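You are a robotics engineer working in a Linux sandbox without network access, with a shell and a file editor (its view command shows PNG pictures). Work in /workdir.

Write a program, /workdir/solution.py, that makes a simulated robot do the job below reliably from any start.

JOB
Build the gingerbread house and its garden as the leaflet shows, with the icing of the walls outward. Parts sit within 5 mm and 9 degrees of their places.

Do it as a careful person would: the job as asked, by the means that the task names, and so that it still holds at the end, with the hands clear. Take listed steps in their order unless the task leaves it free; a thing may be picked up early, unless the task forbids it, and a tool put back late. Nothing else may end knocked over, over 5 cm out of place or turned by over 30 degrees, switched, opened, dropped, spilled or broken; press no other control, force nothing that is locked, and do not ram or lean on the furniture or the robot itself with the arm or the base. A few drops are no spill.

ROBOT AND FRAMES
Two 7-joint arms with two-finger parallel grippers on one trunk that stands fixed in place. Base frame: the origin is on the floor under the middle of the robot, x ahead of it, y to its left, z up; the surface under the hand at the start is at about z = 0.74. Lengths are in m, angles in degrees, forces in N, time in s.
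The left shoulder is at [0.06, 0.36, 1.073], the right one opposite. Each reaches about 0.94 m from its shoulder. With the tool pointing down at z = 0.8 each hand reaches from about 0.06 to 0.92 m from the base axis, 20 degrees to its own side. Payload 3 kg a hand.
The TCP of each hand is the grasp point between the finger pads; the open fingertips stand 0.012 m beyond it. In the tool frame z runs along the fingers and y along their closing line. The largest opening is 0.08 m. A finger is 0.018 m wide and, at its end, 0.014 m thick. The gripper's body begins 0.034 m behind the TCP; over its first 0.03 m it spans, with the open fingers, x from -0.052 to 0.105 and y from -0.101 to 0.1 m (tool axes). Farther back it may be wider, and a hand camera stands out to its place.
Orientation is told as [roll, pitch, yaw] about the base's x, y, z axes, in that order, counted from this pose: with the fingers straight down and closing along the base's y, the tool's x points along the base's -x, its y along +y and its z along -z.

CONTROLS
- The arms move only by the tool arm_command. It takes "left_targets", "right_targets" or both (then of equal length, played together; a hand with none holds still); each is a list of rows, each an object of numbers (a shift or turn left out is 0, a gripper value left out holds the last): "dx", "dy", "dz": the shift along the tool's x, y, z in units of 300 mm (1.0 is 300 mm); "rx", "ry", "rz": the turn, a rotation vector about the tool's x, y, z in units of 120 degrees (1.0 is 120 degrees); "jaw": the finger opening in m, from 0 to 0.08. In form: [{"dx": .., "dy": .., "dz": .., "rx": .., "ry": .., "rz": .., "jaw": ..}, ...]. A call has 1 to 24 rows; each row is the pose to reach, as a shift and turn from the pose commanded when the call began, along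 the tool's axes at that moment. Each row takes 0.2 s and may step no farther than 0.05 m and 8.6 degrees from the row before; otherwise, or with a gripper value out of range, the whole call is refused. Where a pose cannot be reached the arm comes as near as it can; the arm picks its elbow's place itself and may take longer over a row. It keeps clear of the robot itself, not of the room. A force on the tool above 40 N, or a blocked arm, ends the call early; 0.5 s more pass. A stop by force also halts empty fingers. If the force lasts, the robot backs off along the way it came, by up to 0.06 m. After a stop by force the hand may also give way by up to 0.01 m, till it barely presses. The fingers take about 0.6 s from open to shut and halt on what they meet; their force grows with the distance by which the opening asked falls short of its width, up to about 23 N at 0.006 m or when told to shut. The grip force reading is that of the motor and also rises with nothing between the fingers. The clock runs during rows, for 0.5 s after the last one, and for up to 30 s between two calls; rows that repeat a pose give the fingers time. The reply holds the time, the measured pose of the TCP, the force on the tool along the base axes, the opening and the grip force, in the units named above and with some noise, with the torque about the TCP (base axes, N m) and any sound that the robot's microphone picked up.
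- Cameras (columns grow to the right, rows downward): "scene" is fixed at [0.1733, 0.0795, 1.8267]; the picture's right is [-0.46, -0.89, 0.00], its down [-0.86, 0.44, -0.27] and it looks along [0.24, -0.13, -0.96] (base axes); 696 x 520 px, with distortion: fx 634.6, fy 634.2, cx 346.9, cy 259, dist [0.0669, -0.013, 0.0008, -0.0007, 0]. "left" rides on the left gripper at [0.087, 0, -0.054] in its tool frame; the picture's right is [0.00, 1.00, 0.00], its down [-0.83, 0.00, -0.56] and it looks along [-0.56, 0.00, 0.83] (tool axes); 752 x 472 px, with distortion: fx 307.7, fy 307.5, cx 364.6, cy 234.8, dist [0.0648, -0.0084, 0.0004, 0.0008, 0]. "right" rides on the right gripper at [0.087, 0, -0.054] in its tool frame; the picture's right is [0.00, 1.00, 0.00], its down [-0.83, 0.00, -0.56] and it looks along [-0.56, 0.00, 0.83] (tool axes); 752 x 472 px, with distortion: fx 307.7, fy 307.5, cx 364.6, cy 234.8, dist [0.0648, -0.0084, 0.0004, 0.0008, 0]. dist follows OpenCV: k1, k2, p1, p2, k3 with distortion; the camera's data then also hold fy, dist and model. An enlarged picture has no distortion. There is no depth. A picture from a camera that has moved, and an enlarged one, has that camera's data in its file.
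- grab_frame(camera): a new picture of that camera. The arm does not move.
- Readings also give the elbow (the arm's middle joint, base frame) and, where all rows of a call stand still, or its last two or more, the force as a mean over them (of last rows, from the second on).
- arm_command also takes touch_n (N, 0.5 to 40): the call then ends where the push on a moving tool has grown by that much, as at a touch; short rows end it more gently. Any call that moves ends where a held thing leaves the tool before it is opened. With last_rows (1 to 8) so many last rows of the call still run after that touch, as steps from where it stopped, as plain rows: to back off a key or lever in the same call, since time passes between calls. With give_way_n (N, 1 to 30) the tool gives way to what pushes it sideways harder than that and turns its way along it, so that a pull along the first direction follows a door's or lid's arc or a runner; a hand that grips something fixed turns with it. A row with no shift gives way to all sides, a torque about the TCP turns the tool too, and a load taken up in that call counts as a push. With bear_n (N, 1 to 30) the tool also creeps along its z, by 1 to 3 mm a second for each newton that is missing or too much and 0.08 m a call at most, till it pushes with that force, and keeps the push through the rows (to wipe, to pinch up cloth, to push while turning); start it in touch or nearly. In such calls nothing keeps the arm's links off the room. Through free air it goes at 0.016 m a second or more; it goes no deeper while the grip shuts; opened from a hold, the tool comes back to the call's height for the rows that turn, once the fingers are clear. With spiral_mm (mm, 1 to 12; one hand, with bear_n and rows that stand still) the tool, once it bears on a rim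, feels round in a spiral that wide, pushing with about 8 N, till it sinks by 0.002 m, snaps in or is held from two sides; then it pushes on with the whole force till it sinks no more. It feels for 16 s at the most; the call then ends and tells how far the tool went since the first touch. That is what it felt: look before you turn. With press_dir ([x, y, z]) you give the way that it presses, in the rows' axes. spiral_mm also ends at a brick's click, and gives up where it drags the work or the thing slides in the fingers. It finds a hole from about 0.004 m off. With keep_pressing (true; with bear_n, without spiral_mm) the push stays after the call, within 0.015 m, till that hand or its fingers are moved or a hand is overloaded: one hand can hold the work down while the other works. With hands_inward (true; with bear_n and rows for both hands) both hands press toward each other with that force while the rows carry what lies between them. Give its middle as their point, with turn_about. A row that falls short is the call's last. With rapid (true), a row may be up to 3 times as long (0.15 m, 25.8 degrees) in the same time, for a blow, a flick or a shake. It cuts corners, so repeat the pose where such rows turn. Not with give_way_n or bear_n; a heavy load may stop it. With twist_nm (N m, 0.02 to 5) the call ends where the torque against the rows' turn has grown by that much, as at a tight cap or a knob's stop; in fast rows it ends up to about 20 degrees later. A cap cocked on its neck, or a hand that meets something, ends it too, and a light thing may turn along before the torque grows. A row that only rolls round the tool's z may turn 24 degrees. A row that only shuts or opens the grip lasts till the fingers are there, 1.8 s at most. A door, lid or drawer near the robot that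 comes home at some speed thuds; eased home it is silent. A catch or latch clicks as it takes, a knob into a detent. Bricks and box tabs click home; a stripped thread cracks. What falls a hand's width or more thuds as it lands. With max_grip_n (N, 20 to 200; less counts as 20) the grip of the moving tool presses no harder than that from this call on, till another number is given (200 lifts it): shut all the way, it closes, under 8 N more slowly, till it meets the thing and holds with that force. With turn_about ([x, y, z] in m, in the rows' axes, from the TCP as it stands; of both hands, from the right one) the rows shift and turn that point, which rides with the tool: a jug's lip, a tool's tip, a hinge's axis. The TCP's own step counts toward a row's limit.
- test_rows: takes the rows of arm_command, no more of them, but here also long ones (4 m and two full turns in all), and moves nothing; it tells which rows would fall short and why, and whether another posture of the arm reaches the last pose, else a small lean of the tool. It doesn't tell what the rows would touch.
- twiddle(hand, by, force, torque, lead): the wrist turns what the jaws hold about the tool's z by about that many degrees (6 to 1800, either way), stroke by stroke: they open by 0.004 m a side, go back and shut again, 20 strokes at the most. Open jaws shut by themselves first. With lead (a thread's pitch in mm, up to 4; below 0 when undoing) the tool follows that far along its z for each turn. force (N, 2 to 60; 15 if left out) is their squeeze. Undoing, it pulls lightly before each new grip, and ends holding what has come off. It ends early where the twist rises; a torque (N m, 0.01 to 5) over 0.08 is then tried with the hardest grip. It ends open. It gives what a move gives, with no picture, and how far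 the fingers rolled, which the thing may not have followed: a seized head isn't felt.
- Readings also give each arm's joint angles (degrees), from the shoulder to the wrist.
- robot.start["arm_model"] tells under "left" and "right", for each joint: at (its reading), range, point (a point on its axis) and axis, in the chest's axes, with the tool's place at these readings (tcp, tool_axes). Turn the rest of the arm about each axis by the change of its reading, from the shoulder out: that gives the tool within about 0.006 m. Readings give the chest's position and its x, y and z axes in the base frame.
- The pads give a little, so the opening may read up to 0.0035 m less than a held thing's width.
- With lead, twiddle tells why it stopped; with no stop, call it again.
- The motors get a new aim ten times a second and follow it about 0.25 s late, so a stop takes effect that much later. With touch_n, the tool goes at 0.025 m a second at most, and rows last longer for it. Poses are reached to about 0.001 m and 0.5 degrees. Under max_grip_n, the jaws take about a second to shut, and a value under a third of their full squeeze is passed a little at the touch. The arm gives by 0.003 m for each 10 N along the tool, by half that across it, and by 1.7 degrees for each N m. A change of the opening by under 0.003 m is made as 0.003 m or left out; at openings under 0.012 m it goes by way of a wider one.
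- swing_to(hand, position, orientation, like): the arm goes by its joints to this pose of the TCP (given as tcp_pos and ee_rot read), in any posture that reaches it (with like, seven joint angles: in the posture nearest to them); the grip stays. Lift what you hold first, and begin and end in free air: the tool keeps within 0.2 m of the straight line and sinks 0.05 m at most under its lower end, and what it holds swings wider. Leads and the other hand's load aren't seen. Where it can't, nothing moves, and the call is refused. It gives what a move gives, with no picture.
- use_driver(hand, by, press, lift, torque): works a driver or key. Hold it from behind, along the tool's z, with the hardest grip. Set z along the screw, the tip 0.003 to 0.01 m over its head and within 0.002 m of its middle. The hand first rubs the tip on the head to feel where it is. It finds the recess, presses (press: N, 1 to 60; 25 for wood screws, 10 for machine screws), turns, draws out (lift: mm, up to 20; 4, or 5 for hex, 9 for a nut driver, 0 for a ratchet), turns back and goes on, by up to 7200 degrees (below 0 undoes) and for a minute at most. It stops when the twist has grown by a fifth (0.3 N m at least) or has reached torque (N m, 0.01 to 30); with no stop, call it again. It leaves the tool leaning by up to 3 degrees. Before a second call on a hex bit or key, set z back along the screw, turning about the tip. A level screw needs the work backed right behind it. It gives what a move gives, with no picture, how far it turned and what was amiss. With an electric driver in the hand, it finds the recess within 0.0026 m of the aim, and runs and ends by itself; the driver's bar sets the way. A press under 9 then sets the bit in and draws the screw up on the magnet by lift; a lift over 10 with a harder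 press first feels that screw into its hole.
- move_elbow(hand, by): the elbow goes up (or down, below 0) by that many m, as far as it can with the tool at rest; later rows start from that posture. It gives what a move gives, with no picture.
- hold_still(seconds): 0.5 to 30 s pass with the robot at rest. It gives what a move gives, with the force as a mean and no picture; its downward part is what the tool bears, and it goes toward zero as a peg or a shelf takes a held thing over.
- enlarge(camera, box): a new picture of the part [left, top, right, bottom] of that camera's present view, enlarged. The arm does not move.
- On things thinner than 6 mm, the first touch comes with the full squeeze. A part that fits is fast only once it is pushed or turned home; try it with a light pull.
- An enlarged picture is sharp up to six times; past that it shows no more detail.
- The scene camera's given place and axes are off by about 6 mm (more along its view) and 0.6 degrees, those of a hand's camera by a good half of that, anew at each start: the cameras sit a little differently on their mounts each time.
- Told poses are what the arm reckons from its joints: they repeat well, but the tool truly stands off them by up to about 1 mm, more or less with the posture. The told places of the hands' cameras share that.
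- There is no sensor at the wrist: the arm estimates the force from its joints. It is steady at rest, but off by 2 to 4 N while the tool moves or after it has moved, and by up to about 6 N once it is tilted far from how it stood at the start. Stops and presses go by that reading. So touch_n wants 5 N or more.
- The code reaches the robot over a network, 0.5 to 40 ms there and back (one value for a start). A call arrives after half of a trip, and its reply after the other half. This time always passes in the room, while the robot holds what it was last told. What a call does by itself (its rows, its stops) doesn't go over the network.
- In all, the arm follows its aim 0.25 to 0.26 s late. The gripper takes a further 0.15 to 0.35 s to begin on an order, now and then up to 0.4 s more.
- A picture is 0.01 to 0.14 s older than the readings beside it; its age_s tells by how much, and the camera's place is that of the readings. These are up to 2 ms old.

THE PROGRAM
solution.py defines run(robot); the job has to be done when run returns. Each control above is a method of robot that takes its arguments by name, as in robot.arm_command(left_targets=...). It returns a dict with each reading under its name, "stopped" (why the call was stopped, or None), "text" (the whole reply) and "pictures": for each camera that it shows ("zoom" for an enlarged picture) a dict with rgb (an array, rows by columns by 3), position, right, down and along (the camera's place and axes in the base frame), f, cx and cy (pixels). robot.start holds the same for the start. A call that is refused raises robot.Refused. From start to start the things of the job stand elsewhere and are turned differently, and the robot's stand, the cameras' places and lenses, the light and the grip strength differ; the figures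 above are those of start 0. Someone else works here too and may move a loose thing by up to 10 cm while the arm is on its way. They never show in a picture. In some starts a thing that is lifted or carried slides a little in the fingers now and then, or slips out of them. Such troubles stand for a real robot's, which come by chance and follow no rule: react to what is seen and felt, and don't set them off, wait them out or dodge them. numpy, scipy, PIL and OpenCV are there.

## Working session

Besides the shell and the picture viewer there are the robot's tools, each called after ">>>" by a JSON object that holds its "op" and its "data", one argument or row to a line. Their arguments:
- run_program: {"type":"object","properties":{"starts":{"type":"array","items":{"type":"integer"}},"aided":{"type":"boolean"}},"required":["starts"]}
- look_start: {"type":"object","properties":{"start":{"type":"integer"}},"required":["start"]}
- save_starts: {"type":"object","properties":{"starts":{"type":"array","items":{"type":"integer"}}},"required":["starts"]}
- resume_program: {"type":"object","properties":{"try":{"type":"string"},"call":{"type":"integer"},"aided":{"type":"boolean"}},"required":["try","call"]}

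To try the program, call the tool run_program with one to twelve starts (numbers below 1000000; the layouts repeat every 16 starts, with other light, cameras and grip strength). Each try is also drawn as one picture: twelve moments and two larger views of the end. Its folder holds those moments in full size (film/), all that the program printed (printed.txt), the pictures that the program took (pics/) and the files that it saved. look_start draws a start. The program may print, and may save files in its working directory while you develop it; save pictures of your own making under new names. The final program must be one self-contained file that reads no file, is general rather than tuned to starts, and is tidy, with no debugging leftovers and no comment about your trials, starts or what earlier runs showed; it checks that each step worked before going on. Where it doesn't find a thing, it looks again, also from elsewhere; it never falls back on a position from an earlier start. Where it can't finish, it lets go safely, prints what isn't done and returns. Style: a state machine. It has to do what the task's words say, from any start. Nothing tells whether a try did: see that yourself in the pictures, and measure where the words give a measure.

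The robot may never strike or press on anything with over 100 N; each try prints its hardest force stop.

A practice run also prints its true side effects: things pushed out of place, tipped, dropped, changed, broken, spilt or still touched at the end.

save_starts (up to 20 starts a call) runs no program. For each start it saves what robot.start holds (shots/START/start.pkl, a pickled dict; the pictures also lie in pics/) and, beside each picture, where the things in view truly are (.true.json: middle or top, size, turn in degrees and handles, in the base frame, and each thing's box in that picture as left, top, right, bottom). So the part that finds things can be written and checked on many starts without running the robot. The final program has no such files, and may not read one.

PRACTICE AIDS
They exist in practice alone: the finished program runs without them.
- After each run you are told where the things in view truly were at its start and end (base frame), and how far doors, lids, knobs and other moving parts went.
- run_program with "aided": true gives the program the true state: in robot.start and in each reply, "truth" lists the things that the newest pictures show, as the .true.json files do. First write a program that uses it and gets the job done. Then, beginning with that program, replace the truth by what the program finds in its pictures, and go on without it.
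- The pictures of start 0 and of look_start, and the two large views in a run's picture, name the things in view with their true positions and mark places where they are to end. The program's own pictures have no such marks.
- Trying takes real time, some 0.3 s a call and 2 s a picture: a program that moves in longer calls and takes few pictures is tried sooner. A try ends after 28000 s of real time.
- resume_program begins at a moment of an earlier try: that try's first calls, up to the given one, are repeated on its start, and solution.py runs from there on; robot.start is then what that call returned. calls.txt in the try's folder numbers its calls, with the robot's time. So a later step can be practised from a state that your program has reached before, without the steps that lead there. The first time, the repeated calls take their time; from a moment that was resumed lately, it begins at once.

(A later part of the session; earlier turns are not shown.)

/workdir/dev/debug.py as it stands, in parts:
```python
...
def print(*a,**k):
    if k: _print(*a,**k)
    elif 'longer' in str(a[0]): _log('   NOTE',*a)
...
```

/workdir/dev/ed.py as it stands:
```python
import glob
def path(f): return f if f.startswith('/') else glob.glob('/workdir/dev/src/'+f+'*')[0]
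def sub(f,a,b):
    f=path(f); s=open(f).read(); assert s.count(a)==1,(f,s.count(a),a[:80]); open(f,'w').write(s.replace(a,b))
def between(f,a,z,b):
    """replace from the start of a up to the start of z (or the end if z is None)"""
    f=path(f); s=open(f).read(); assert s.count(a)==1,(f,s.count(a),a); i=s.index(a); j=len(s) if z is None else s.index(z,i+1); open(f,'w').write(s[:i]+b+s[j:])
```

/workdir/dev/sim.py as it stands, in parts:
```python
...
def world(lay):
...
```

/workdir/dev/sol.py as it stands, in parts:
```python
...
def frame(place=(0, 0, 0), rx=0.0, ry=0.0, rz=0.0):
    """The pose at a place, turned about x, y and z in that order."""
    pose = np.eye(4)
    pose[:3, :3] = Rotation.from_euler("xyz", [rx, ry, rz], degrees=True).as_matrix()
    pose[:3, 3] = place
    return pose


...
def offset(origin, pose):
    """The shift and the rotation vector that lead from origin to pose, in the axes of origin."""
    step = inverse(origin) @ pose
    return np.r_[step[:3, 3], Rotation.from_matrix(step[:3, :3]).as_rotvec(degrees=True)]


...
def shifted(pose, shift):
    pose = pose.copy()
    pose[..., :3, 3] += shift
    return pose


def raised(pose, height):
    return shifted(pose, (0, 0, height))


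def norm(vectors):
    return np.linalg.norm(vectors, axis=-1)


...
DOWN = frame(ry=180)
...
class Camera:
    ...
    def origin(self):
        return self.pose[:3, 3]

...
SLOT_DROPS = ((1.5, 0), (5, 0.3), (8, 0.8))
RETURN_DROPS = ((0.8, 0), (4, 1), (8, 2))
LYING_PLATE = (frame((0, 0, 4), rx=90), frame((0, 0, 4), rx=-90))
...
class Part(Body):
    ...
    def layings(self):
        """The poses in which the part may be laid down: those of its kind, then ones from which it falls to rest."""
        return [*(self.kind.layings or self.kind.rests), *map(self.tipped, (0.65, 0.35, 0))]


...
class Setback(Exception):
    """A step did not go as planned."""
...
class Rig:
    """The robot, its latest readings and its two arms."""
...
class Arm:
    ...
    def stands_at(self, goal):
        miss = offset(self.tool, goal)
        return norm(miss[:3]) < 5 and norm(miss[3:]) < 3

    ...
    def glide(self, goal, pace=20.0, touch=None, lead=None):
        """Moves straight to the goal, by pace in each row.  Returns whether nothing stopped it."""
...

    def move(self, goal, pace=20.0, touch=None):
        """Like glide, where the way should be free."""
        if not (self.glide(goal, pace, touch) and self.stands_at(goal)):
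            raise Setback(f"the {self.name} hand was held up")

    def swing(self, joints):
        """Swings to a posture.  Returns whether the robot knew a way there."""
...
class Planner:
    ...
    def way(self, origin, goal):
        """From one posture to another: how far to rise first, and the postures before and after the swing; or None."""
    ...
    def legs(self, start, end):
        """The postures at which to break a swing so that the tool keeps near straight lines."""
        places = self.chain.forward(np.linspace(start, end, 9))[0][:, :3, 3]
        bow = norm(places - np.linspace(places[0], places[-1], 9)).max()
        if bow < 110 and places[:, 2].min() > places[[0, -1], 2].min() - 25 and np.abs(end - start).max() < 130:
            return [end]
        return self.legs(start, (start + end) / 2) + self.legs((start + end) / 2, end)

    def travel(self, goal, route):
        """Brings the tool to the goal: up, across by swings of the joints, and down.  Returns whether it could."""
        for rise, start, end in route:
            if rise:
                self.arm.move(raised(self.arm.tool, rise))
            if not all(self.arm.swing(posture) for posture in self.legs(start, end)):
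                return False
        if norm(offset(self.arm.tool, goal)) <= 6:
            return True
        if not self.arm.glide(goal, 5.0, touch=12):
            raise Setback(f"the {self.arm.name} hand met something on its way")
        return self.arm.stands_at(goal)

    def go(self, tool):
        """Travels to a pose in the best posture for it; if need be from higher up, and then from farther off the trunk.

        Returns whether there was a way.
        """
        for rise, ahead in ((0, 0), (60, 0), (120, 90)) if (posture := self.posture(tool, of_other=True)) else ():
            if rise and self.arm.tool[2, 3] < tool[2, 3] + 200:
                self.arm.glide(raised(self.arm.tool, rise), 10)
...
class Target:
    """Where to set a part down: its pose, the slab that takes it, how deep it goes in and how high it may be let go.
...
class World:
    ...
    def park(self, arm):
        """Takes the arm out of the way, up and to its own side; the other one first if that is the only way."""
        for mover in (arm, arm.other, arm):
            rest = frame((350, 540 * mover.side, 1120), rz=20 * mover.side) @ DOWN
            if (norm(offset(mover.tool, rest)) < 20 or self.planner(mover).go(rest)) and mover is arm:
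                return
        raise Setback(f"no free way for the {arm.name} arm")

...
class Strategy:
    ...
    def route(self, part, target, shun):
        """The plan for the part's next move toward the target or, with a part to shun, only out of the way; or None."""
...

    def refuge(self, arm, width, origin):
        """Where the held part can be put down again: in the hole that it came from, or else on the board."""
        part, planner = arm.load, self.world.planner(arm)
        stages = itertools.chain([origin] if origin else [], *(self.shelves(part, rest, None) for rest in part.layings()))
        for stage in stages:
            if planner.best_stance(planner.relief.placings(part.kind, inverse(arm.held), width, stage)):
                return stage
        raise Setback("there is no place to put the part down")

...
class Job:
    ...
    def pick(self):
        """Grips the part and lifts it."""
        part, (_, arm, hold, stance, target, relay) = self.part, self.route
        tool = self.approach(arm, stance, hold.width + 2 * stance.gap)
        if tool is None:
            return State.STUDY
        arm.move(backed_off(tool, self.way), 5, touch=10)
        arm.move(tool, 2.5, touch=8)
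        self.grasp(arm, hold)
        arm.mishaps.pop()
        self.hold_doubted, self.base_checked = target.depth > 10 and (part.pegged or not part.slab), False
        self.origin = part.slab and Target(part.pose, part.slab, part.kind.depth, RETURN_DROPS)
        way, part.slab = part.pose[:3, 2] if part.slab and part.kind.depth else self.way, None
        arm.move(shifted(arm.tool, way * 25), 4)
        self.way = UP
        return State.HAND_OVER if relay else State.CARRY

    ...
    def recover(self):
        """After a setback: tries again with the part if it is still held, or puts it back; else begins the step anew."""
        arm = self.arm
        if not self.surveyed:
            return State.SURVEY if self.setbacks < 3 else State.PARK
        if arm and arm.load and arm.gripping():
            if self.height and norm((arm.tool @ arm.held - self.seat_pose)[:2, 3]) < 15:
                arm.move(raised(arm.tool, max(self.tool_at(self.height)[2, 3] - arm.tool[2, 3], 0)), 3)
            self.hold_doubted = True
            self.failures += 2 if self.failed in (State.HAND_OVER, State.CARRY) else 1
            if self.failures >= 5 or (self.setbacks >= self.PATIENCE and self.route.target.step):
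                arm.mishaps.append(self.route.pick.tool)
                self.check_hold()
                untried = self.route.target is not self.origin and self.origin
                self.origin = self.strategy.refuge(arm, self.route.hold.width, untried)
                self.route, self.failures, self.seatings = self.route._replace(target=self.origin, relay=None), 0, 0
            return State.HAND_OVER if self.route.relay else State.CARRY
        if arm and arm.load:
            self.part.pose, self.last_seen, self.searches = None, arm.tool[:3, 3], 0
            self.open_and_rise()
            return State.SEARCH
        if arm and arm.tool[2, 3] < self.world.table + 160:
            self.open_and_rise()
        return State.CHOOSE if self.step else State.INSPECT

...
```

```bash
cd /workdir && awk '/^6 CHOOSE call 2/{f=1} f' runs/045_start109/log.txt | awk '/^6 SEARCH call 322/{f=1} f' | head -75 | cut -c1-190
```

```text
6 SEARCH call 322 clock 512
   #235 follow BOARD v[325, 328, 332] q=0.87/0.80 s375 d=[ 0.8 -0.1  0.1 -0.   0.   0. ]
   #236 fit_part CANE v[325, 328, 332] q=0.54/0.27 s145 d=[ 0.3 -0.7  0.3 -1.1  0.1  0.3]
   #237 fit_part CANE v[325, 328, 332] q=0.76/0.80 s194 d=[ 0.5  0.8  1.   0.7 -0.7 -0.9]
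   #238 refine LOLLIPOP v[325, 328, 332] q=0.91/0.93 s197 d=[-0.6  0.1  0.3  0.2  0.6 -0. ]
      at [ 641.4 -247.9  762.5   90.2    0.    -1.2] rivals []
   #239 refine RED_GUMDROP v[325, 328, 332] q=0.95/0.91 s84 d=[-0.2 -0.4  0.2 -0.  -0.  11.1]
      at [433.1 -56.9 739.9   0.    0.   27.8] rivals [(0.94, 180), (0.66, 92)]
   #240 refine RED_GUMDROP v[325, 328, 332] q=0.86/0.74 s57 d=[-1.2 -0.6  0.4 -0.  -0.  -3.5]
      at [ 455.1 -102.   740.2   -0.    -0.    24.2] rivals [(0.86, 180), (0.74, 92)]
   #241 refine GREEN_GUMDROP v[325, 328, 332] q=0.97/0.97 s82 d=[ 0.1 -0.2  0.4  0.   0.   7.7]
      at [ 377.3 -297.4  757.9    0.1    0.    22.6] rivals [(0.96, 180), (0.72, 92)]
   #242 refine GREEN_GUMDROP v[325, 328, 332] q=0.80/0.63 s70 d=[ 0.  -0.1 -0.  -0.   0.   8.7]
      at [503.2 -99.3 740.    0.   -0.   15.1] rivals [(0.75, 180), (0.65, 92)]
   #243 refine GREEN_GUMDROP v[325, 328, 332] q=0.80/0.63 s70 d=[  9.    0.3  10.6  63.8 -74.7 -61.9]
      at [503.2 -99.3 740.    0.   -0.   15.1] rivals [(0.75, 180), (0.65, 92)]
   #244 judge STICK v[325, 328, 332] q=0.07/0.06 s18 d=[-1.4  1.5  1.  -0.1 -0.1 -0.2]
   #245 judge STICK v[325, 328, 332] q=0.00/0.00 s0 d=[ 4.  -0.5  6.8 -1.3  6.8 -0.7]
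   #246 refine STICK v[325, 328, 332] q=0.87/0.89 s284 d=[ 0.2 -0.1 -0.   0.   0.1  0.1]
      at [ 562.4 -126.3  764.7   18.6   90.  -102.6] rivals []
   cpu 7.2
6 CHOOSE call 332 clock 526
6 STUDY call 332 clock 526
   #247 refine STICK v[335, 338] q=0.97/0.95 s204 d=[ 0.1  0.5  0.5 -0.  -0.1 -0. ]
      at [ 562.6 -127.   764.5  -17.1   89.9 -138.3] rivals []
6 PLAN call 338 clock 541
   sugar stick right cost 5.3 w 14 hold [  6.   0. -40.  -0.  90.   0.] gap 4 tool [582.  -92.  770.3 -15.    0.1  58.8]
6 PICK call 338 clock 541
   #248 approach STICK v[342] q=0.00/0.00 s0 d=[ 0.  0.  0.  0. -0. -0.]
6 STUDY call 342 clock 548
   #249 refine STICK v[345, 349] q=0.01/0.02 s2 d=[ 0.  -0.1 -1.  -0.2 -0.  -0. ]
      at [ 554.3 -133.   763.9   53.2   90.   107.7] rivals []
   #250 refine STICK v[345, 349] q=0.01/0.02 s2 d=[   0.6   -3.9    9.5 -175.7   -0.     0.1]
      at [ 554.3 -133.   763.9   53.2   90.   107.7] rivals []
   #251 refine STICK v[345, 349] q=0.64/0.65 s60 d=[-0.   0.   0.2 -0.   0.   0. ]
      at [ 540.2 -258.4  764.8  170.    90.    48. ] rivals []
   #252 refine STICK v[345, 349] q=0.64/0.65 s60 d=[  2.1  -2.2  -1.6   1.7   2.  -22.2]
      at [ 540.2 -258.4  764.8  170.    90.    48. ] rivals []
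6 PLAN call 349 clock 558
   sugar stick right cost 6.2 w 14 hold [  7.5   0.  -40.   -0.   90.    0. ] gap 7 tool [ 561.3 -224.4  772.3   -0.    -0.    58. ]
6 PICK call 349 clock 558
   #253 approach STICK v[353] q=0.43/0.43 s43 d=[-0.1  0.2 -0.4  0.1  0.1 -0. ]
   opening 13.3 squeeze 20 width 14
6 CARRY call 357 clock 575
   cost 2.1 gap 7 drop 4.5 height 16 tool [634.7  79.7 868.9   0.    0.    0. ]
6 ALIGN call 360 clock 581
   #254 follow BASE v[362] q=0.81/1.00 s89 d=[-0.4  0.  -0.4 -0.   0.  -0. ]
   #255 anchor BASE v[362] q=0.81/1.00 s89 d=[-0.4  0.  -0.4  0.   0.  -0. ]
   #256 has_turned STICK v[362] q=0.13/0.13 s10 d=[ 0.1 -0.3 -0.   0.4 -0.   0. ]
6 MEASURE call 362 clock 582
   #257 follow BASE v[365] q=1.00/1.00 s98 d=[-0.4  0.1 -0.3 -0.  -0.  -0. ]
   #258 anchor BASE v[365] q=1.00/1.00 s98 d=[-0.4  0.1 -0.3  0.   0.  -0. ]
   #259 anchor BASE v[368] q=0.66/1.00 s57 d=[ 0.3 -0.3 -0.5 -0.   0.   0.1]
   #260 anchor BASE v[371] q=0.91/1.00 s128 d=[0.1 0.5 0.4 0.  0.  0. ]
   #261 measure STICK v[371, 368, 365] q=0.34/0.23 s73 d=[ 0.1  0.4 -2.5 -0.9 -0.4  0.6]
   #262 measure STICK v[371, 368, 365] q=0.32/0.23 s69 d=[ 6.6  0.5  1.  -0.8  0.3  0.4]
   #263 measure STICK v[371, 368, 365] q=0.20/0.22 s40 d=[ 3.5  2.4  1.4 -1.4  1.5 -2.7]
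   #264 measure STICK v[371, 368, 365] q=0.09/0.19 s15 d=[ 3.1  3.1 -0.  -4.6 -1.2 -0.1]
   #265 measure STICK v[371, 368, 365] q=0.12/0.21 s26 d=[ 3.5  1.7 -2.1 -2.6  1.1  0.1]
   #266 measure STICK v[371, 368, 365] q=0.17/0.41 s28 d=[-1.  -0.4 -0.8  0.5  7.5 -0.5]
   #267 measure STICK v[371, 368, 365] q=0.04/0.08 s3 d=[-0.3  4.   0.5 -5.4 -1.6 -0.4]
   held [0. 0. 0. 0. 0. 0.]
6 ALIGN call 371 clock 593
   #268 follow BASE v[373] q=0.99/0.99 s97 d=[-0.4  0.  -0.4  0.   0.  -0. ]
   #269 anchor BASE v[373] q=0.99/0.99 s97 d=[-0.4  0.  -0.4  0.   0.  -0. ]
   #270 has_turned STICK v[373] q=0.19/0.19 s14 d=[ 2.1  0.1  0.1 -0.   1.4 -0. ]
6 ALIGN call 375 clock 597
   #271 follow BASE v[377] q=0.81/1.00 s87 d=[-0.2 -0.2 -0.5 -0.   0.  -0. ]
   #272 anchor BASE v[377] q=0.81/1.00 s87 d=[-0.2 -0.2 -0.5 -0.   0.  -0. ]
   #273 has_turned STICK v[377] q=0.20/0.20 s15 d=[ 0.6 -0.1  0.   0.1  0.2 -0. ]
6 SEAT call 377 clock 598
6 RELEASE call 379 clock 600
6 VERIFY call 382 clock 604
   #274 follow BASE v[384] q=1.00/1.00 s99 d=[-0.3 -0.  -0.3  0.   0.  -0. ]
   #275 anchor BASE v[384] q=1.00/1.00 s99 d=[-0.3 -0.  -0.3  0.   0.  -0. ]
```

```bash
cd /workdir && sed -n 1,34p dev/src/30_vision.py; sed -n 88,221p dev/src/30_vision.py; grep -n "STICK" dev/src/20_shapes.py; cat dev/show.py | head -40
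```

```text
# --------------------------------------------------------------------------------------- vision

def likeness(rgb, white=None):
    """How much each pixel looks like each of the seven colours, from 0 to 1.

    Unless it is told how bright white is, white is judged against the rest of its row.
    """
    hue, sat, val = np.moveaxis(cv2.cvtColor(rgb / np.float32(255), cv2.COLOR_RGB2HSV), -1, 0)
    dull = 0.33 if white else np.clip(0.75 * sat.max(-1, keepdims=True), 0.33, 0.45)
    white = white or np.maximum(rgb.min(-1).max(-1, keepdims=True), 110)
    hue = (hue + 60) % 360 - 60
    lit = ramp(val, 0.04, 0.1)
    pale = rgb.min(-1) / white
    past_red = ramp(hue - np.minimum(5 + 14 * val, 12), -2.5, 2.5)
    past_ginger = ramp(hue - 15 * sat - 12 * val, 7.5, 13)
    past_wood = ramp(hue + 30 * sat, 56, 62) * ramp(hue + 15 * sat, 42, 47)
    past_yellow = ramp(hue, 65, 85)
    return np.stack([past_red * (1 - past_ginger) * ramp(sat, 0.3, 0.5) * lit,
                     past_ginger * (1 - past_wood) * ramp(sat, 0.2, 0.32) * ramp(val, 0.08, 0.2),
                     (1 - past_red) * ramp(hue, -25, -15) * ramp(sat, 0.22, 0.42) * ramp(val, 0.08, 0.18),
                     past_yellow * ramp(hue, 185, 165) * ramp(sat, 0.15, 0.3) * lit,
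                     past_wood * (1 - past_yellow) * ramp(sat, 0.25, 0.4) * ramp(val, 0.09, 0.17),
                     ramp(pale, 0.42, 0.68) * ramp(sat, dull, dull - 0.13),
                     ramp(pale, 0.62, 0.36)], -1).astype(np.float32)


def channels(colour):
    """The seven flags of a colour, or of each of several."""
    return (np.asarray(colour)[..., None] >> np.arange(7) & 1).astype(np.float32)


def in_glare(body, colour, behind):
        v = (y * swell + 2 * p2 * x * y + p1 * (rr + 2 * y * y)) * self.focus[1] + self.middle[1]
        inside = (u > 0) & (v > 0) & (u < self.size[0] - 1) & (v < self.size[1] - 1) & (local[..., 2] > 10)
        return np.stack([u, v], -1).astype(np.float32), inside

    def sees(self, points, scene, margin=2.0):
        """Whether each point lies in the picture with nothing before it."""
        reach = cast(self.origin, unit(points - self.origin), scene + self.hands)[0]
        return self.project(points)[1] & (reach > norm(points - self.origin) - margin)

    def outline(self, body, scene):
        """The samples of the body's rim that stand out against what lies behind them."""
        rim, turn = body.shape.rim, body.pose[:3, :3]
        facing = np.einsum("sfk,sk->sf", rim.faces, moved(inverse(body.pose), self.origin) - rim.point) > 0
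        index = np.flatnonzero(facing[:, 0] != facing[:, 1])
        points, tangents = moved(body.pose, rim.point[index]), rim.tangent[index] @ turn.T
        normals = unit(np.cross(tangents, points - self.origin))
        normals *= np.sign((normals * (rim.outward[index] @ turn.T)).sum(1))[:, None]
        depth = norm(points - self.origin)
        aside = np.maximum(0.8, 1.5 * depth / self.focus[0])[:, None] * normals
        reach, which, behind = (values.reshape(2, -1) for values in cast(
            self.origin, unit(np.vstack([points - aside, points + aside]) - self.origin), [body] + scene + self.hands))
        colour = rim.colour[index] & ~behind[1]
        good = ((which[0] == 0) & (reach[1] > depth - 4) & (colour > 0) & self.project(points)[1]
                & (np.abs((tangents * unit(points - self.origin)).sum(1)) < 0.94))
        weight, colour = np.where(colour == rim.colour[index], 1, 0.5), in_glare(body, colour, behind[1])
        return index[good], points[good], tangents[good], normals[good], colour[good], weight[good]

    def information(self, body, scene, point):
        """What a picture would tell about the body's shift and turn at a point, as the inverse of a covariance."""
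        index, points, _, normals, _, weight = self.outline(body, scene)
        slopes = np.c_[normals, np.radians(np.cross(points - point, normals))]
        return slopes.T * weight @ slopes * min(0.3, 20 / max(len(index), 1)) / 0.5 ** 2


class View(Camera):
    """A camera with its picture."""

    def __init__(self, picture, pose, hands, gain):
        super().__init__(picture, pose, hands)
        self.rgb = cv2.GaussianBlur(picture["rgb"].astype(np.float32), (0, 0), 0.6) * np.float32(gain)
        self.maps = {}

    def sample(self, image, points):
        """The image at a two-dimensional array of points, and whether each lies in it."""
        pixels, inside = self.project(points)
        return cv2.remap(image, pixels, None, cv2.INTER_LINEAR), inside

    def tint(self, points):
        """The colour cast at points that should be white."""
        rgb, inside = self.sample(self.rgb, points[None])
        white = np.median(rgb[inside], 0)
        return white / white.mean()

    def cover(self, bodies, colour=-1):
        """The pixels that the bodies, or their pieces of one colour, take up."""
        mask = np.zeros(self.rgb.shape[:2], np.uint8)
        for body in bodies:
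            for corners in itertools.compress(body.shape.pieces, body.shape.colours & colour):
                pixels, inside = self.project(moved(body.pose, np.linspace(corners, corners.mean(0), 3).reshape(-1, 3)))
                if inside.any():
                    cv2.fillConvexPoly(mask, cv2.convexHull(np.int32(pixels + 0.5)), 1)
        return cv2.dilate(mask, np.ones((5, 5))) > 0

    def map(self, colour):
        """A picture of 1 where the colour is, -1 where it is not and 0 where the robot hides the view."""
        if colour not in self.maps:
            ours = np.minimum(likeness(self.rgb, 200.0) @ channels(colour), 1)
            self.maps[colour] = np.float32((2 * ours - 1) * ~self.cover(self.hands))
        return self.maps[colour]

    def edges(self, body, scene, reach):
        """Looks across the body's outline, as far as reach, for the steps where its colour ends."""
        index, points, tangents, normals, colour, weight = self.outline(body, scene)
        if len(index) < 4:
            return None
        pixel = np.median(norm(points - self.origin)) / self.focus[0]
        step = max(0.7 * pixel, reach / 12)
        across = np.arange(-int(reach / step) - 6, int(reach / step) + 7) * step
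        rgb, inside = self.sample(self.rgb, points[:, None] + across[:, None] * normals[:, None])
        ours = np.minimum((likeness(rgb) * channels(colour)[:, None]).sum(-1), 1)
        ours = ndimage.grey_closing(ours, size=(1, int(3 / step) | 1))
        drop = ndimage.correlate1d(ours, np.array([1, 1, 1, 0, -1, -1, -1]) / 3)[:, 5:-5]
        rows = np.arange(len(index))[:, None]
        best = np.argmax(drop * (1 - 0.35 * (across[5:-5] / (reach + step)) ** 2), 1)[:, None]
        window = rgb[rows, best + np.arange(11)]
        change = unit(window[:, 1:4].mean(1) - window[:, 7:10].mean(1))
        slope = np.einsum("stk,sk->st", window[:, :-2] - window[:, 2:], change)
        peak = 2 + np.argmax(slope[:, 2:7], 1)[:, None]
        before, at, after = slope[rows, peak + (-1, 0, 1)].T
        fine = np.clip(0.5 * (before - after) / np.minimum(before - 2 * at + after, -1e-3), -1, 1)
        shift = across[(best + peak + 1)[:, 0]] + fine * step
        found = (drop[rows, best][:, 0] > 0.3) & inside[rows, best + 5][:, 0]
        seen = (points + shift[:, None] * normals)[found]
        return Edges(body.shape.rim.point[index[found]], seen, unit(np.cross(tangents[found], seen - self.origin)),
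                     pixel, weight.sum())

    def fill(self, body, scene):
        """The share of the body's visible area that has its colour, and the share of the body that is visible.

        In glare, yellow looks like wood too; so does ginger, which is allowed for unless wood lies behind.
        """
        points = moved(body.pose, body.shape.core)
        rays = unit(points - self.origin)
        _, which, colour = cast(self.origin, rays, [body] + scene + self.hands)
        trays = [other for other in scene if other.shape.colours[0] == WOOD]
        colour |= WOOD * ((colour == YELLOW) | (colour == GINGER) & (cast(self.origin, rays, trays)[1] < 0))
        rgb, inside = self.sample(self.rgb, points[None])
        shown = inside[0] & (which == 0)
        ours = np.minimum((likeness(rgb, 170.0)[0] * channels(colour)).sum(-1), 1)
        return ours[shown].sum() / max(shown.sum(), 1), shown.mean()

    def streaks(self, lines, scene):
        """For each row of points: how much it runs along something white and thin that stands out a little."""
        pixels = self.focus[0] / norm(lines.mean((0, 1)) - self.origin)
        disc = cv2.getStructuringElement(cv2.MORPH_ELLIPSE, (int(7 * pixels) | 1,) * 2)
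        grey = np.log(self.rgb.mean(-1) + 20)
        fine = cv2.morphologyEx(grey, cv2.MORPH_CLOSE, disc) - cv2.morphologyEx(grey, cv2.MORPH_OPEN, disc)
        strength = np.sqrt(np.clip(self.sample(cv2.blur(fine, (int(2 * pixels) | 1,) * 2), lines)[0], 0, 0.2))
        shown = self.sees(lines.reshape(-1, 3), scene).reshape(strength.shape)
        return (strength * shown * (2 + self.sample(self.map(WHITE), lines)[0])).mean(1)

    def icing(self, wall, scene):
        """Evidence that the -y face of a wall is the iced one; below zero where it is seen to be plain."""
        points = moved(wall.pose, WALL_FACE)
        squarely = ramp(angle(self.origin - wall.centre, -wall.pose[:3, 1]), 78, 60)
        blue = self.sample(self.rgb, points[None])[0][0, self.sees(points, scene), 2]
        return squarely * (blue.size and ((blue > 1.8 * np.median(blue) + 6).sum() - 0.025 * blue.size))


Fit = namedtuple("Fit", "pose quality last support covariance")
FREE = (10, 10, 10, 20, 20, 20)
SLIDING = (10, 10, 0.01, 0.02, 0.02, 5)


94:        return shift, min(turn, 180 - turn) if shape is STICK else turn
164:STICK = Shape([(turned([(7, -60), (7, 60)]), STRIPED)], spins=24)
"""show.py RUN idx idx ... : overlays of recorded fits -> pics/a.png ; 'f' prefix = full picture"""
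from off import *
import glob,sol
def load(run):
    d=glob.glob(f'/workdir/runs/*{run}')[-1]; return d,pickle.load(open(d+'/rec.pkl','rb'))
def unpack(L): return [Body(getattr(sol,n),p) for n,p in L]
def views(d,r):
    out=[]
    for v in r['views']:
        calls=[l.split() for l in open(d+'/calls.txt') if l[0].isdigit()]
        k=[int(l[0]) for l in calls if l[3] in('grab_frame','enlarge')].index(v['n'])
        f=sorted((g for g in glob.glob(d+'/pics/*.png') if '/000_' not in g),key=lambda g:int(os.path.basename(g).split('_')[0]))[k]
        p=dict(rgb=cv2.imread(f)[...,::-1],f=v['focus'][0],fy=v['focus'][1],cx=v['middle'][0]+.5,cy=v['middle'][1]+.5,dist=v['lens'])
        out.append(View(p,v['pose'],unpack(v['hands']),v['gain'])); out[-1].n=v['n']
    return out
if __name__=='__main__':
    ims=[];full=False
    for a in sys.argv[1:]:
        if 'start' in a: d,R=load(a); continue
        full=a[0]=='f'; k=int(a.lstrip('f')); r=R['rec'][k]; sh=getattr(sol,r['name']); b=Body(sh.squashed(*r['sq']) if r.get('sq') else sh,r['pose']); sc=unpack(r['scene'])
        for v in views(d,r):
            im=draw(v,[b]+sc,[b]+sc) if full else draw(v,[b],sc,crop=b,size=380)
            ims.append(label(im,f"#{k} {r['who']} {r['name']} v{v.n} q{r['q']:.2f}"))
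    grid(ims,2 if full else min(4,len(ims)))
```

```bash
cd /workdir && sed -n 541,553p runs/045_start108/log.txt | cut -c1-330; sed -n '/^11 STUDY call 473/,+14p' runs/045_start108/log.txt | cut -c1-200; sed -n 18,60p dev/src/10_geometry.py; sed -n 84,96p dev/src/20_shapes.py; cat dev/build.py
```

```text
11 VERIFY call 458 clock 757
   #347 follow BASE v[460] q=0.97/0.97 s189 d=[-0.8 -0.3  0.1 -0.  -0.   0.1]
   #348 anchor BASE v[460] q=0.97/0.97 s172 d=[-0.6 -0.3  0.1 -0.  -0.   0.1]
   #349 anchor BASE v[462] q=0.69/0.98 s92 d=[-0.8 -0.5 -0.3 -0.   0.  -0. ]
   #350 judge LOLLIPOP v[462, 460] q=0.22/0.02 s15 d=[-1.2 -2.4  1.   2.6 -1.4  3.5]
   #351 judge LOLLIPOP v[462, 460] q=0.82/0.66 s56 d=[-3.8 -4.6 -0.4  6.1 -4.8 -0. ]
   SETBACK the right hand was held up
   cpu 7.4
11 RECOVER call 465 clock 774
11 CHOOSE call 465 clock 774
11 STUDY call 465 clock 774
   SETBACK the right hand was held up
11 RECOVER call 466 clock 775
from scipy.spatial import ConvexHull
from scipy.spatial.transform import Rotation


# ------------------------------------------------------------------------------------- geometry

def frame(place=(0, 0, 0), rx=0.0, ry=0.0, rz=0.0):
    """The pose at a place, turned about x, y and z in that order."""
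    pose = np.eye(4)
    pose[:3, :3] = Rotation.from_euler("xyz", [rx, ry, rz], degrees=True).as_matrix()
    pose[:3, 3] = place
    return pose


def twist(vector):
    """The pose (or poses) of a shift and a rotation vector."""
    vector = np.asarray(vector, float)
    pose = np.zeros(vector.shape[:-1] + (4, 4))
    pose[..., :3, :3] = Rotation.from_rotvec(vector[..., 3:], degrees=True).as_matrix()
    pose[..., :3, 3] = vector[..., :3]
    pose[..., 3, 3] = 1
    return pose


def offset(origin, pose):
    """The shift and the rotation vector that lead from origin to pose, in the axes of origin."""
    step = inverse(origin) @ pose
    return np.r_[step[:3, 3], Rotation.from_matrix(step[:3, :3]).as_rotvec(degrees=True)]


def inverse(pose):
    return np.linalg.inv(pose)


def moved(pose, points):
    """The points, given in the frame of a pose (or of several), in the frame outside it."""
    points = np.asarray(points, float)
    if pose.ndim == 2:
        return points @ pose[:3, :3].T + pose[:3, 3]
    return points @ pose[:, :3, :3].transpose(0, 2, 1) + pose[:, None, :3, 3]


def shifted(pose, shift):
    @property
    def centre(self):
        return moved(self.pose, self.shape.centre)


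def difference(shape, pose, other):
    """How far the shape's middle is shifted between two poses, and the least angle by which it is turned."""
    shift = norm(moved(pose, shape.centre) - moved(other, shape.centre))
    if len(shape.spins) > 2:
        turn = angle(pose[:3, 2], other[:3, 2])
        return shift, min(turn, 180 - turn) if shape is STICK else turn
    return shift, min(norm(offset(pose @ spin, other)[3:]) for spin in shape.spins)

"""build.py [dev|final] [extra.py ...] -> /workdir/solution.py (dev appends debug.py); always writes dev/sol.py (for offline use)"""
import sys,glob,os
here=os.path.dirname(os.path.abspath(__file__))
text=''.join(open(f).read() for f in sorted(glob.glob(here+'/src/*.py')))
open(here+'/sol.py','w').write(text)
mode=sys.argv[1] if len(sys.argv)>1 else None
if mode=='dev': text+='\n\n'+open(here+'/debug.py').read()
for f in sys.argv[2:]: text+='\n\n'+open(f).read()
if mode: open(here+'/../solution.py','w').write(text)
```

```bash
cd /workdir && cat > dev/x80.py <<'EOF'
def run(robot):
    rig=Rig.__new__(Rig); rig.robot=robot; rig.readings=robot.start
    r=robot.start
    for h in ('left','right'): print(h,r[h+'_tcp_pos'],r[h+'_ee_rot'],r[h+'_joint angles'],r[h+'_elbow'])
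    print(r['text'][:600])
    tool=frame(1000*np.array(r['right_tcp_pos']),*r['right_ee_rot'])@DOWN
    for sh in ((0,0,35),(0,0,110),(0,-60,0),(0,-60,60),(-40,0,30),(40,0,30)):
        st=offset(tool,shifted(tool,sh))/(300,300,300,120,120,120)
        print(sh,robot.test_rows(right_targets=[dict(zip(("dx","dy","dz"),st[:3].tolist()))])['text'][:400])
EOF
python dev/build.py final dev/x80.py && ls runs | tail -3
```

```text
045_start117
045_start118
045_start119
```

>>> {"op": "resume_program", "data": {
  "try": "045_start108",
  "call": 466
}}

```text
start 108: the program ran to its end; ended at 775 s after 6 calls; force stops 0; side effects: none; picture: runs/046_start108/film.png
truly, at the start (base frame, m): iced house base middle [0.615, -0.011, 0.75], turned -86.0 degrees; back gable middle [0.687, 0.32, 0.798], turned -91.0 degrees; front gable middle [0.631, 0.237, 0.798], turned -91.0 degrees; side wall middle [0.577, 0.332, 0.781], turned -91.0 degrees; side wall middle [0.576, 0.226, 0.781], turned -91.0 degrees; lower tree half middle [0.522, 0.333, 0.783], turned -91.0 degrees; gingerbread fence middle [0.467, 0.333, 0.767], turned -91.0 degrees; lower tree half middle [0.521, 0.227, 0.783], turned -91.0 degrees; gingerbread fence middle [0.466, 0.227, 0.767], turned -91.0 degrees; upper tree half middle [0.686, 0.208, 0.782], turned -91.0 degrees; roof panel middle [0.648, -0.351, 0.769], turned 4.0 degrees; candy cane middle [0.529, -0.249, 0.782], turned -90.0 degrees; upper tree half middle [0.632, 0.349, 0.782], turned -91.0 degrees; roof panel middle [0.747, -0.379, 0.767], turned 5.0 degrees; candy cane middle [0.529, -0.385, 0.782], turned -90.0 degrees; sugar stick middle [0.577, -0.315, 0.765], turned -90.0 degrees
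truly, at the end (base frame, m): iced house base middle [0.615, -0.011, 0.75], turned -86.0 degrees; back gable middle [0.69, -0.004, 0.8], turned 94.0 degrees; front gable middle [0.598, -0.012, 0.8], turned -85.0 degrees; side wall middle [0.641, 0.034, 0.783], turned -176.0 degrees; side wall middle [0.647, -0.05, 0.783], turned 5.0 degrees; lower tree half middle [0.65, 0.101, 0.785], turned -86.0 degrees; gingerbread fence middle [0.467, 0.333, 0.767], turned -91.0 degrees; lower tree half middle [0.667, -0.115, 0.785], turned -85.0 degrees; gingerbread fence middle [0.466, 0.227, 0.767], turned -91.0 degrees; upper tree half middle [0.666, -0.115, 0.798], turned -175.0 degrees; roof panel middle [0.642, 0.029, 0.844], turned 94.0 degrees; candy cane middle [0.529, -0.249, 0.782], turned -90.0 degrees; upper tree half middle [0.65, 0.101, 0.798], turned 4.0 degrees; roof panel middle [0.648, -0.045, 0.844], turned 94.0 degrees; candy cane middle [0.529, -0.385, 0.782], turned -90.0 degrees; sugar stick middle [0.644, -0.008, 0.861], turned -176.0 degrees
left [0.6527, -0.0475, 1.042] [0.1, -10.8, 120.0] [22.5, 44.8, 23.4, 57.1, -19.7, 91.2, -197.4] [0.303, 0.2238, 1.244]
right [0.5535, 0.1014, 1.068] [1.0, 49.7, -174.8] [101.3, 20.2, -60.2, 117.0, -47.1, 20.9, -96.1] [0.1011, -0.201, 1.3549]
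clock: 774.9
left_tcp_pos: [0.6527, -0.0475, 1.042]
left_ee_rot: [0.1, -10.8, 120.0]
left_wrist_force: [1.7, -2.3, 2.3]
left_wrist_torque: [-0.06, -0.01, 0.06]
left_grip_width: 0.0222
left_gripper_force: 0.0
left_joint angles: [22.5, 44.8, 23.4, 57.1, -19.7, 91.2, -197.4]
left_elbow: [0.303, 0.2238, 1.244]
right_tcp_pos: [0.5535, 0.1014, 1.068]
right_ee_rot: [1.0, 49.7, -174.8]
right_wrist_force: [0.4, -1.3, -1.8]
right_wrist_torque: [0.32, 0.15, 0.34]
right_grip_width: 0.0434
right_gripper_force: 0.1
right_joint angles: [101.3, 20.2, -60.2, 117.0, -47.1, 20.9, -96.1]
right_elbow: [0.1011, -0.
(0, 0, 35) right hand would fall short: row 1 (row 1: the arm would meet the other arm; short by 0.035 m and 0.0 degrees; no clear posture reaches the last pose from here; it does with the tool turned by [15.0, -20.0, 16.0] degrees about the base axes)
(0, 0, 110) right hand would fall short: row 1 (row 1: the arm would meet the other arm; short by 0.11 m and 0.0 degrees; no clear posture reaches the last pose from here)
(0, -60, 0) every row is in reach
(0, -60, 60) right hand would fall short: row 1 (row 1: the arm would meet the other arm; short by 0.085 m and 0.0 degrees; no clear posture reaches the last pose from here; it does with the tool turned by [1.0, -15.0, 0.0] degrees about the base axes)
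(-40, 0, 30) every row is in reach
(40, 0, 30) right hand would fall short: row 1 (row 1: the arm would meet the other arm; short by 0.05 m and 0.0 degrees; no clear posture reaches the last pose from here; it does with the tool turned by [15.0, -20.0, 16.0] degrees about the base axes)
```

```bash
cd /workdir/dev && cp -r src src_bak13 && python - <<'EOF'
from ed import *
sub('60','''            if rise:
                self.arm.move(raised(self.arm.tool, rise))
            if not all(self.arm.swing(posture) for posture in self.legs(start, end)):
                return False
        if norm(offset(self.arm.tool, goal)) <= 6:
            return True
        if not self.arm.glide(goal, 5.0, touch=12):
            raise Setback(f"the {self.arm.name} hand met something on its way")
        return self.arm.stands_at(goal)

    def go(self, tool):
        """Travels to a pose in the best posture for it; if need be from higher up, and then from farther off the trunk.

        Returns whether there was a way.
        """
        for rise, ahead in ((0, 0), (60, 0), (120, 90)) if (posture := self.posture(tool, of_other=True)) else ():
''','''            if rise and not self.arm.reach(raised(self.arm.tool, rise)):
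                return False
            if not all(self.arm.swing(posture) for posture in self.legs(start, end)):
                return False
        return norm(offset(self.arm.tool, goal)) <= 6 or self.arm.reach(goal, 5, touch=12)

    def go(self, tool, insist=True):
        """Travels to a pose in the best posture for it.  Returns whether there was a way.

        If it insists, it also tries from higher up, and then from farther off the trunk.
        """
        posture = self.posture(tool, of_other=True)
        for rise, ahead in ((0, 0), (60, 0), (120, 90))[:3 if insist else 1] if posture else ():
''')
sub('50','''    def move(self, goal, pace=20.0, touch=None):
        """Like glide, where the way should be free."""
        if not (self.glide(goal, pace, touch) and self.stands_at(goal)):
            raise Setback(f"the {self.name} hand was held up")
''','''    def reach(self, goal, pace=20.0, touch=None):
        """Like glide, where the way should be free.  Returns whether the arm could go all the way."""
        if not self.glide(goal, pace, touch):
            raise Setback(f"the {self.name} hand was held up")
        return self.stands_at(goal)

    def move(self, goal, pace=20.0, touch=None):
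        """Like reach, where the goal should be within reach."""
        if not self.reach(goal, pace, touch):
            raise Setback(f"the {self.name} hand fell short")
''')
sub('65','''        for mover in (arm, arm.other, arm):
            rest = frame((350, 540 * mover.side, 1120), rz=20 * mover.side) @ DOWN
            if (norm(offset(mover.tool, rest)) < 20 or self.planner(mover).go(rest)) and mover is arm:
''','''        for insist, mover in ((False, arm), (False, arm.other), (True, arm), (True, arm.other), (True, arm)):
            rest = frame((350, 540 * mover.side, 1120), rz=20 * mover.side) @ DOWN
            if (norm(offset(mover.tool, rest)) < 20 or self.planner(mover).go(rest, insist)) and mover is arm:
''')
# refuge
sub('65','''        """Where the held part can be put down again: in the hole that it came from, or else on the board."""
        part, planner = arm.load, self.world.planner(arm)
        stages = itertools.chain([origin] if origin else [], *(self.shelves(part, rest, None) for rest in part.layings()))
        for stage in stages:
''','''        """Where the held part can be put down again: in the hole that it came from, on the board, or where it lay."""
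        part, planner = arm.load, self.world.planner(arm)
        shelves = (self.shelves(part, rest, None) for rest in part.layings())
        for stage in itertools.chain([origin] if origin.slab and not tried else [], *shelves, [origin]):
''')
sub('65','def refuge(self, arm, width, origin):','def refuge(self, arm, width, origin, tried):')
sub('70','''                untried = self.route.target is not self.origin and self.origin
                self.origin = self.strategy.refuge(arm, self.route.hold.width, untried)
''','''                self.origin = self.strategy.refuge(arm, self.route.hold.width, self.origin, self.route.target is self.origin)
''')
sub('70','''        self.origin = part.slab and Target(part.pose, part.slab, part.kind.depth, RETURN_DROPS)
''','''        self.origin = Target(part.pose, part.slab, part.kind.depth if part.slab else 0, RETURN_DROPS)
''')
sub('40','RETURN_DROPS = ((0.8, 0), (4, 1), (8, 2))','RETURN_DROPS = ((0.8, 0), (4, 1), (8, 2), (14, 9), (22, 14))')
EOF
grep -n "RETURN_DROPS\|\.drops" src/*.py | cut -c1-170
```

```text
src/40_parts.py:93:RETURN_DROPS = ((0.8, 0), (4, 1), (8, 2), (14, 9), (22, 14))
src/60_plan.py:108:            self.known[key] = [stance for _, stance in self.stances(tools, width, target.drops, GAPS, turn)]
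src/60_plan.py:333:        self.slab, self.depth, self.drops, self.step = slab, depth, drops, step
src/65_world.py:328:        return Target(base.pose @ shifted(step.goal, (step.aside, 0, 0)), base, step.kind.depth, step.kind.drops, step)
src/65_world.py:418:                stages += [Target(target.pose @ frame(rz=yaw), target.slab, target.depth, target.drops)
src/70_job.py:201:        self.origin = Target(part.pose, part.slab, part.kind.depth if part.slab else 0, RETURN_DROPS)
src/70_job.py:228:        self.arm, self.route, self.origin = taker, onward, Target(pose, slab, part.kind.depth, RETURN_DROPS)
```

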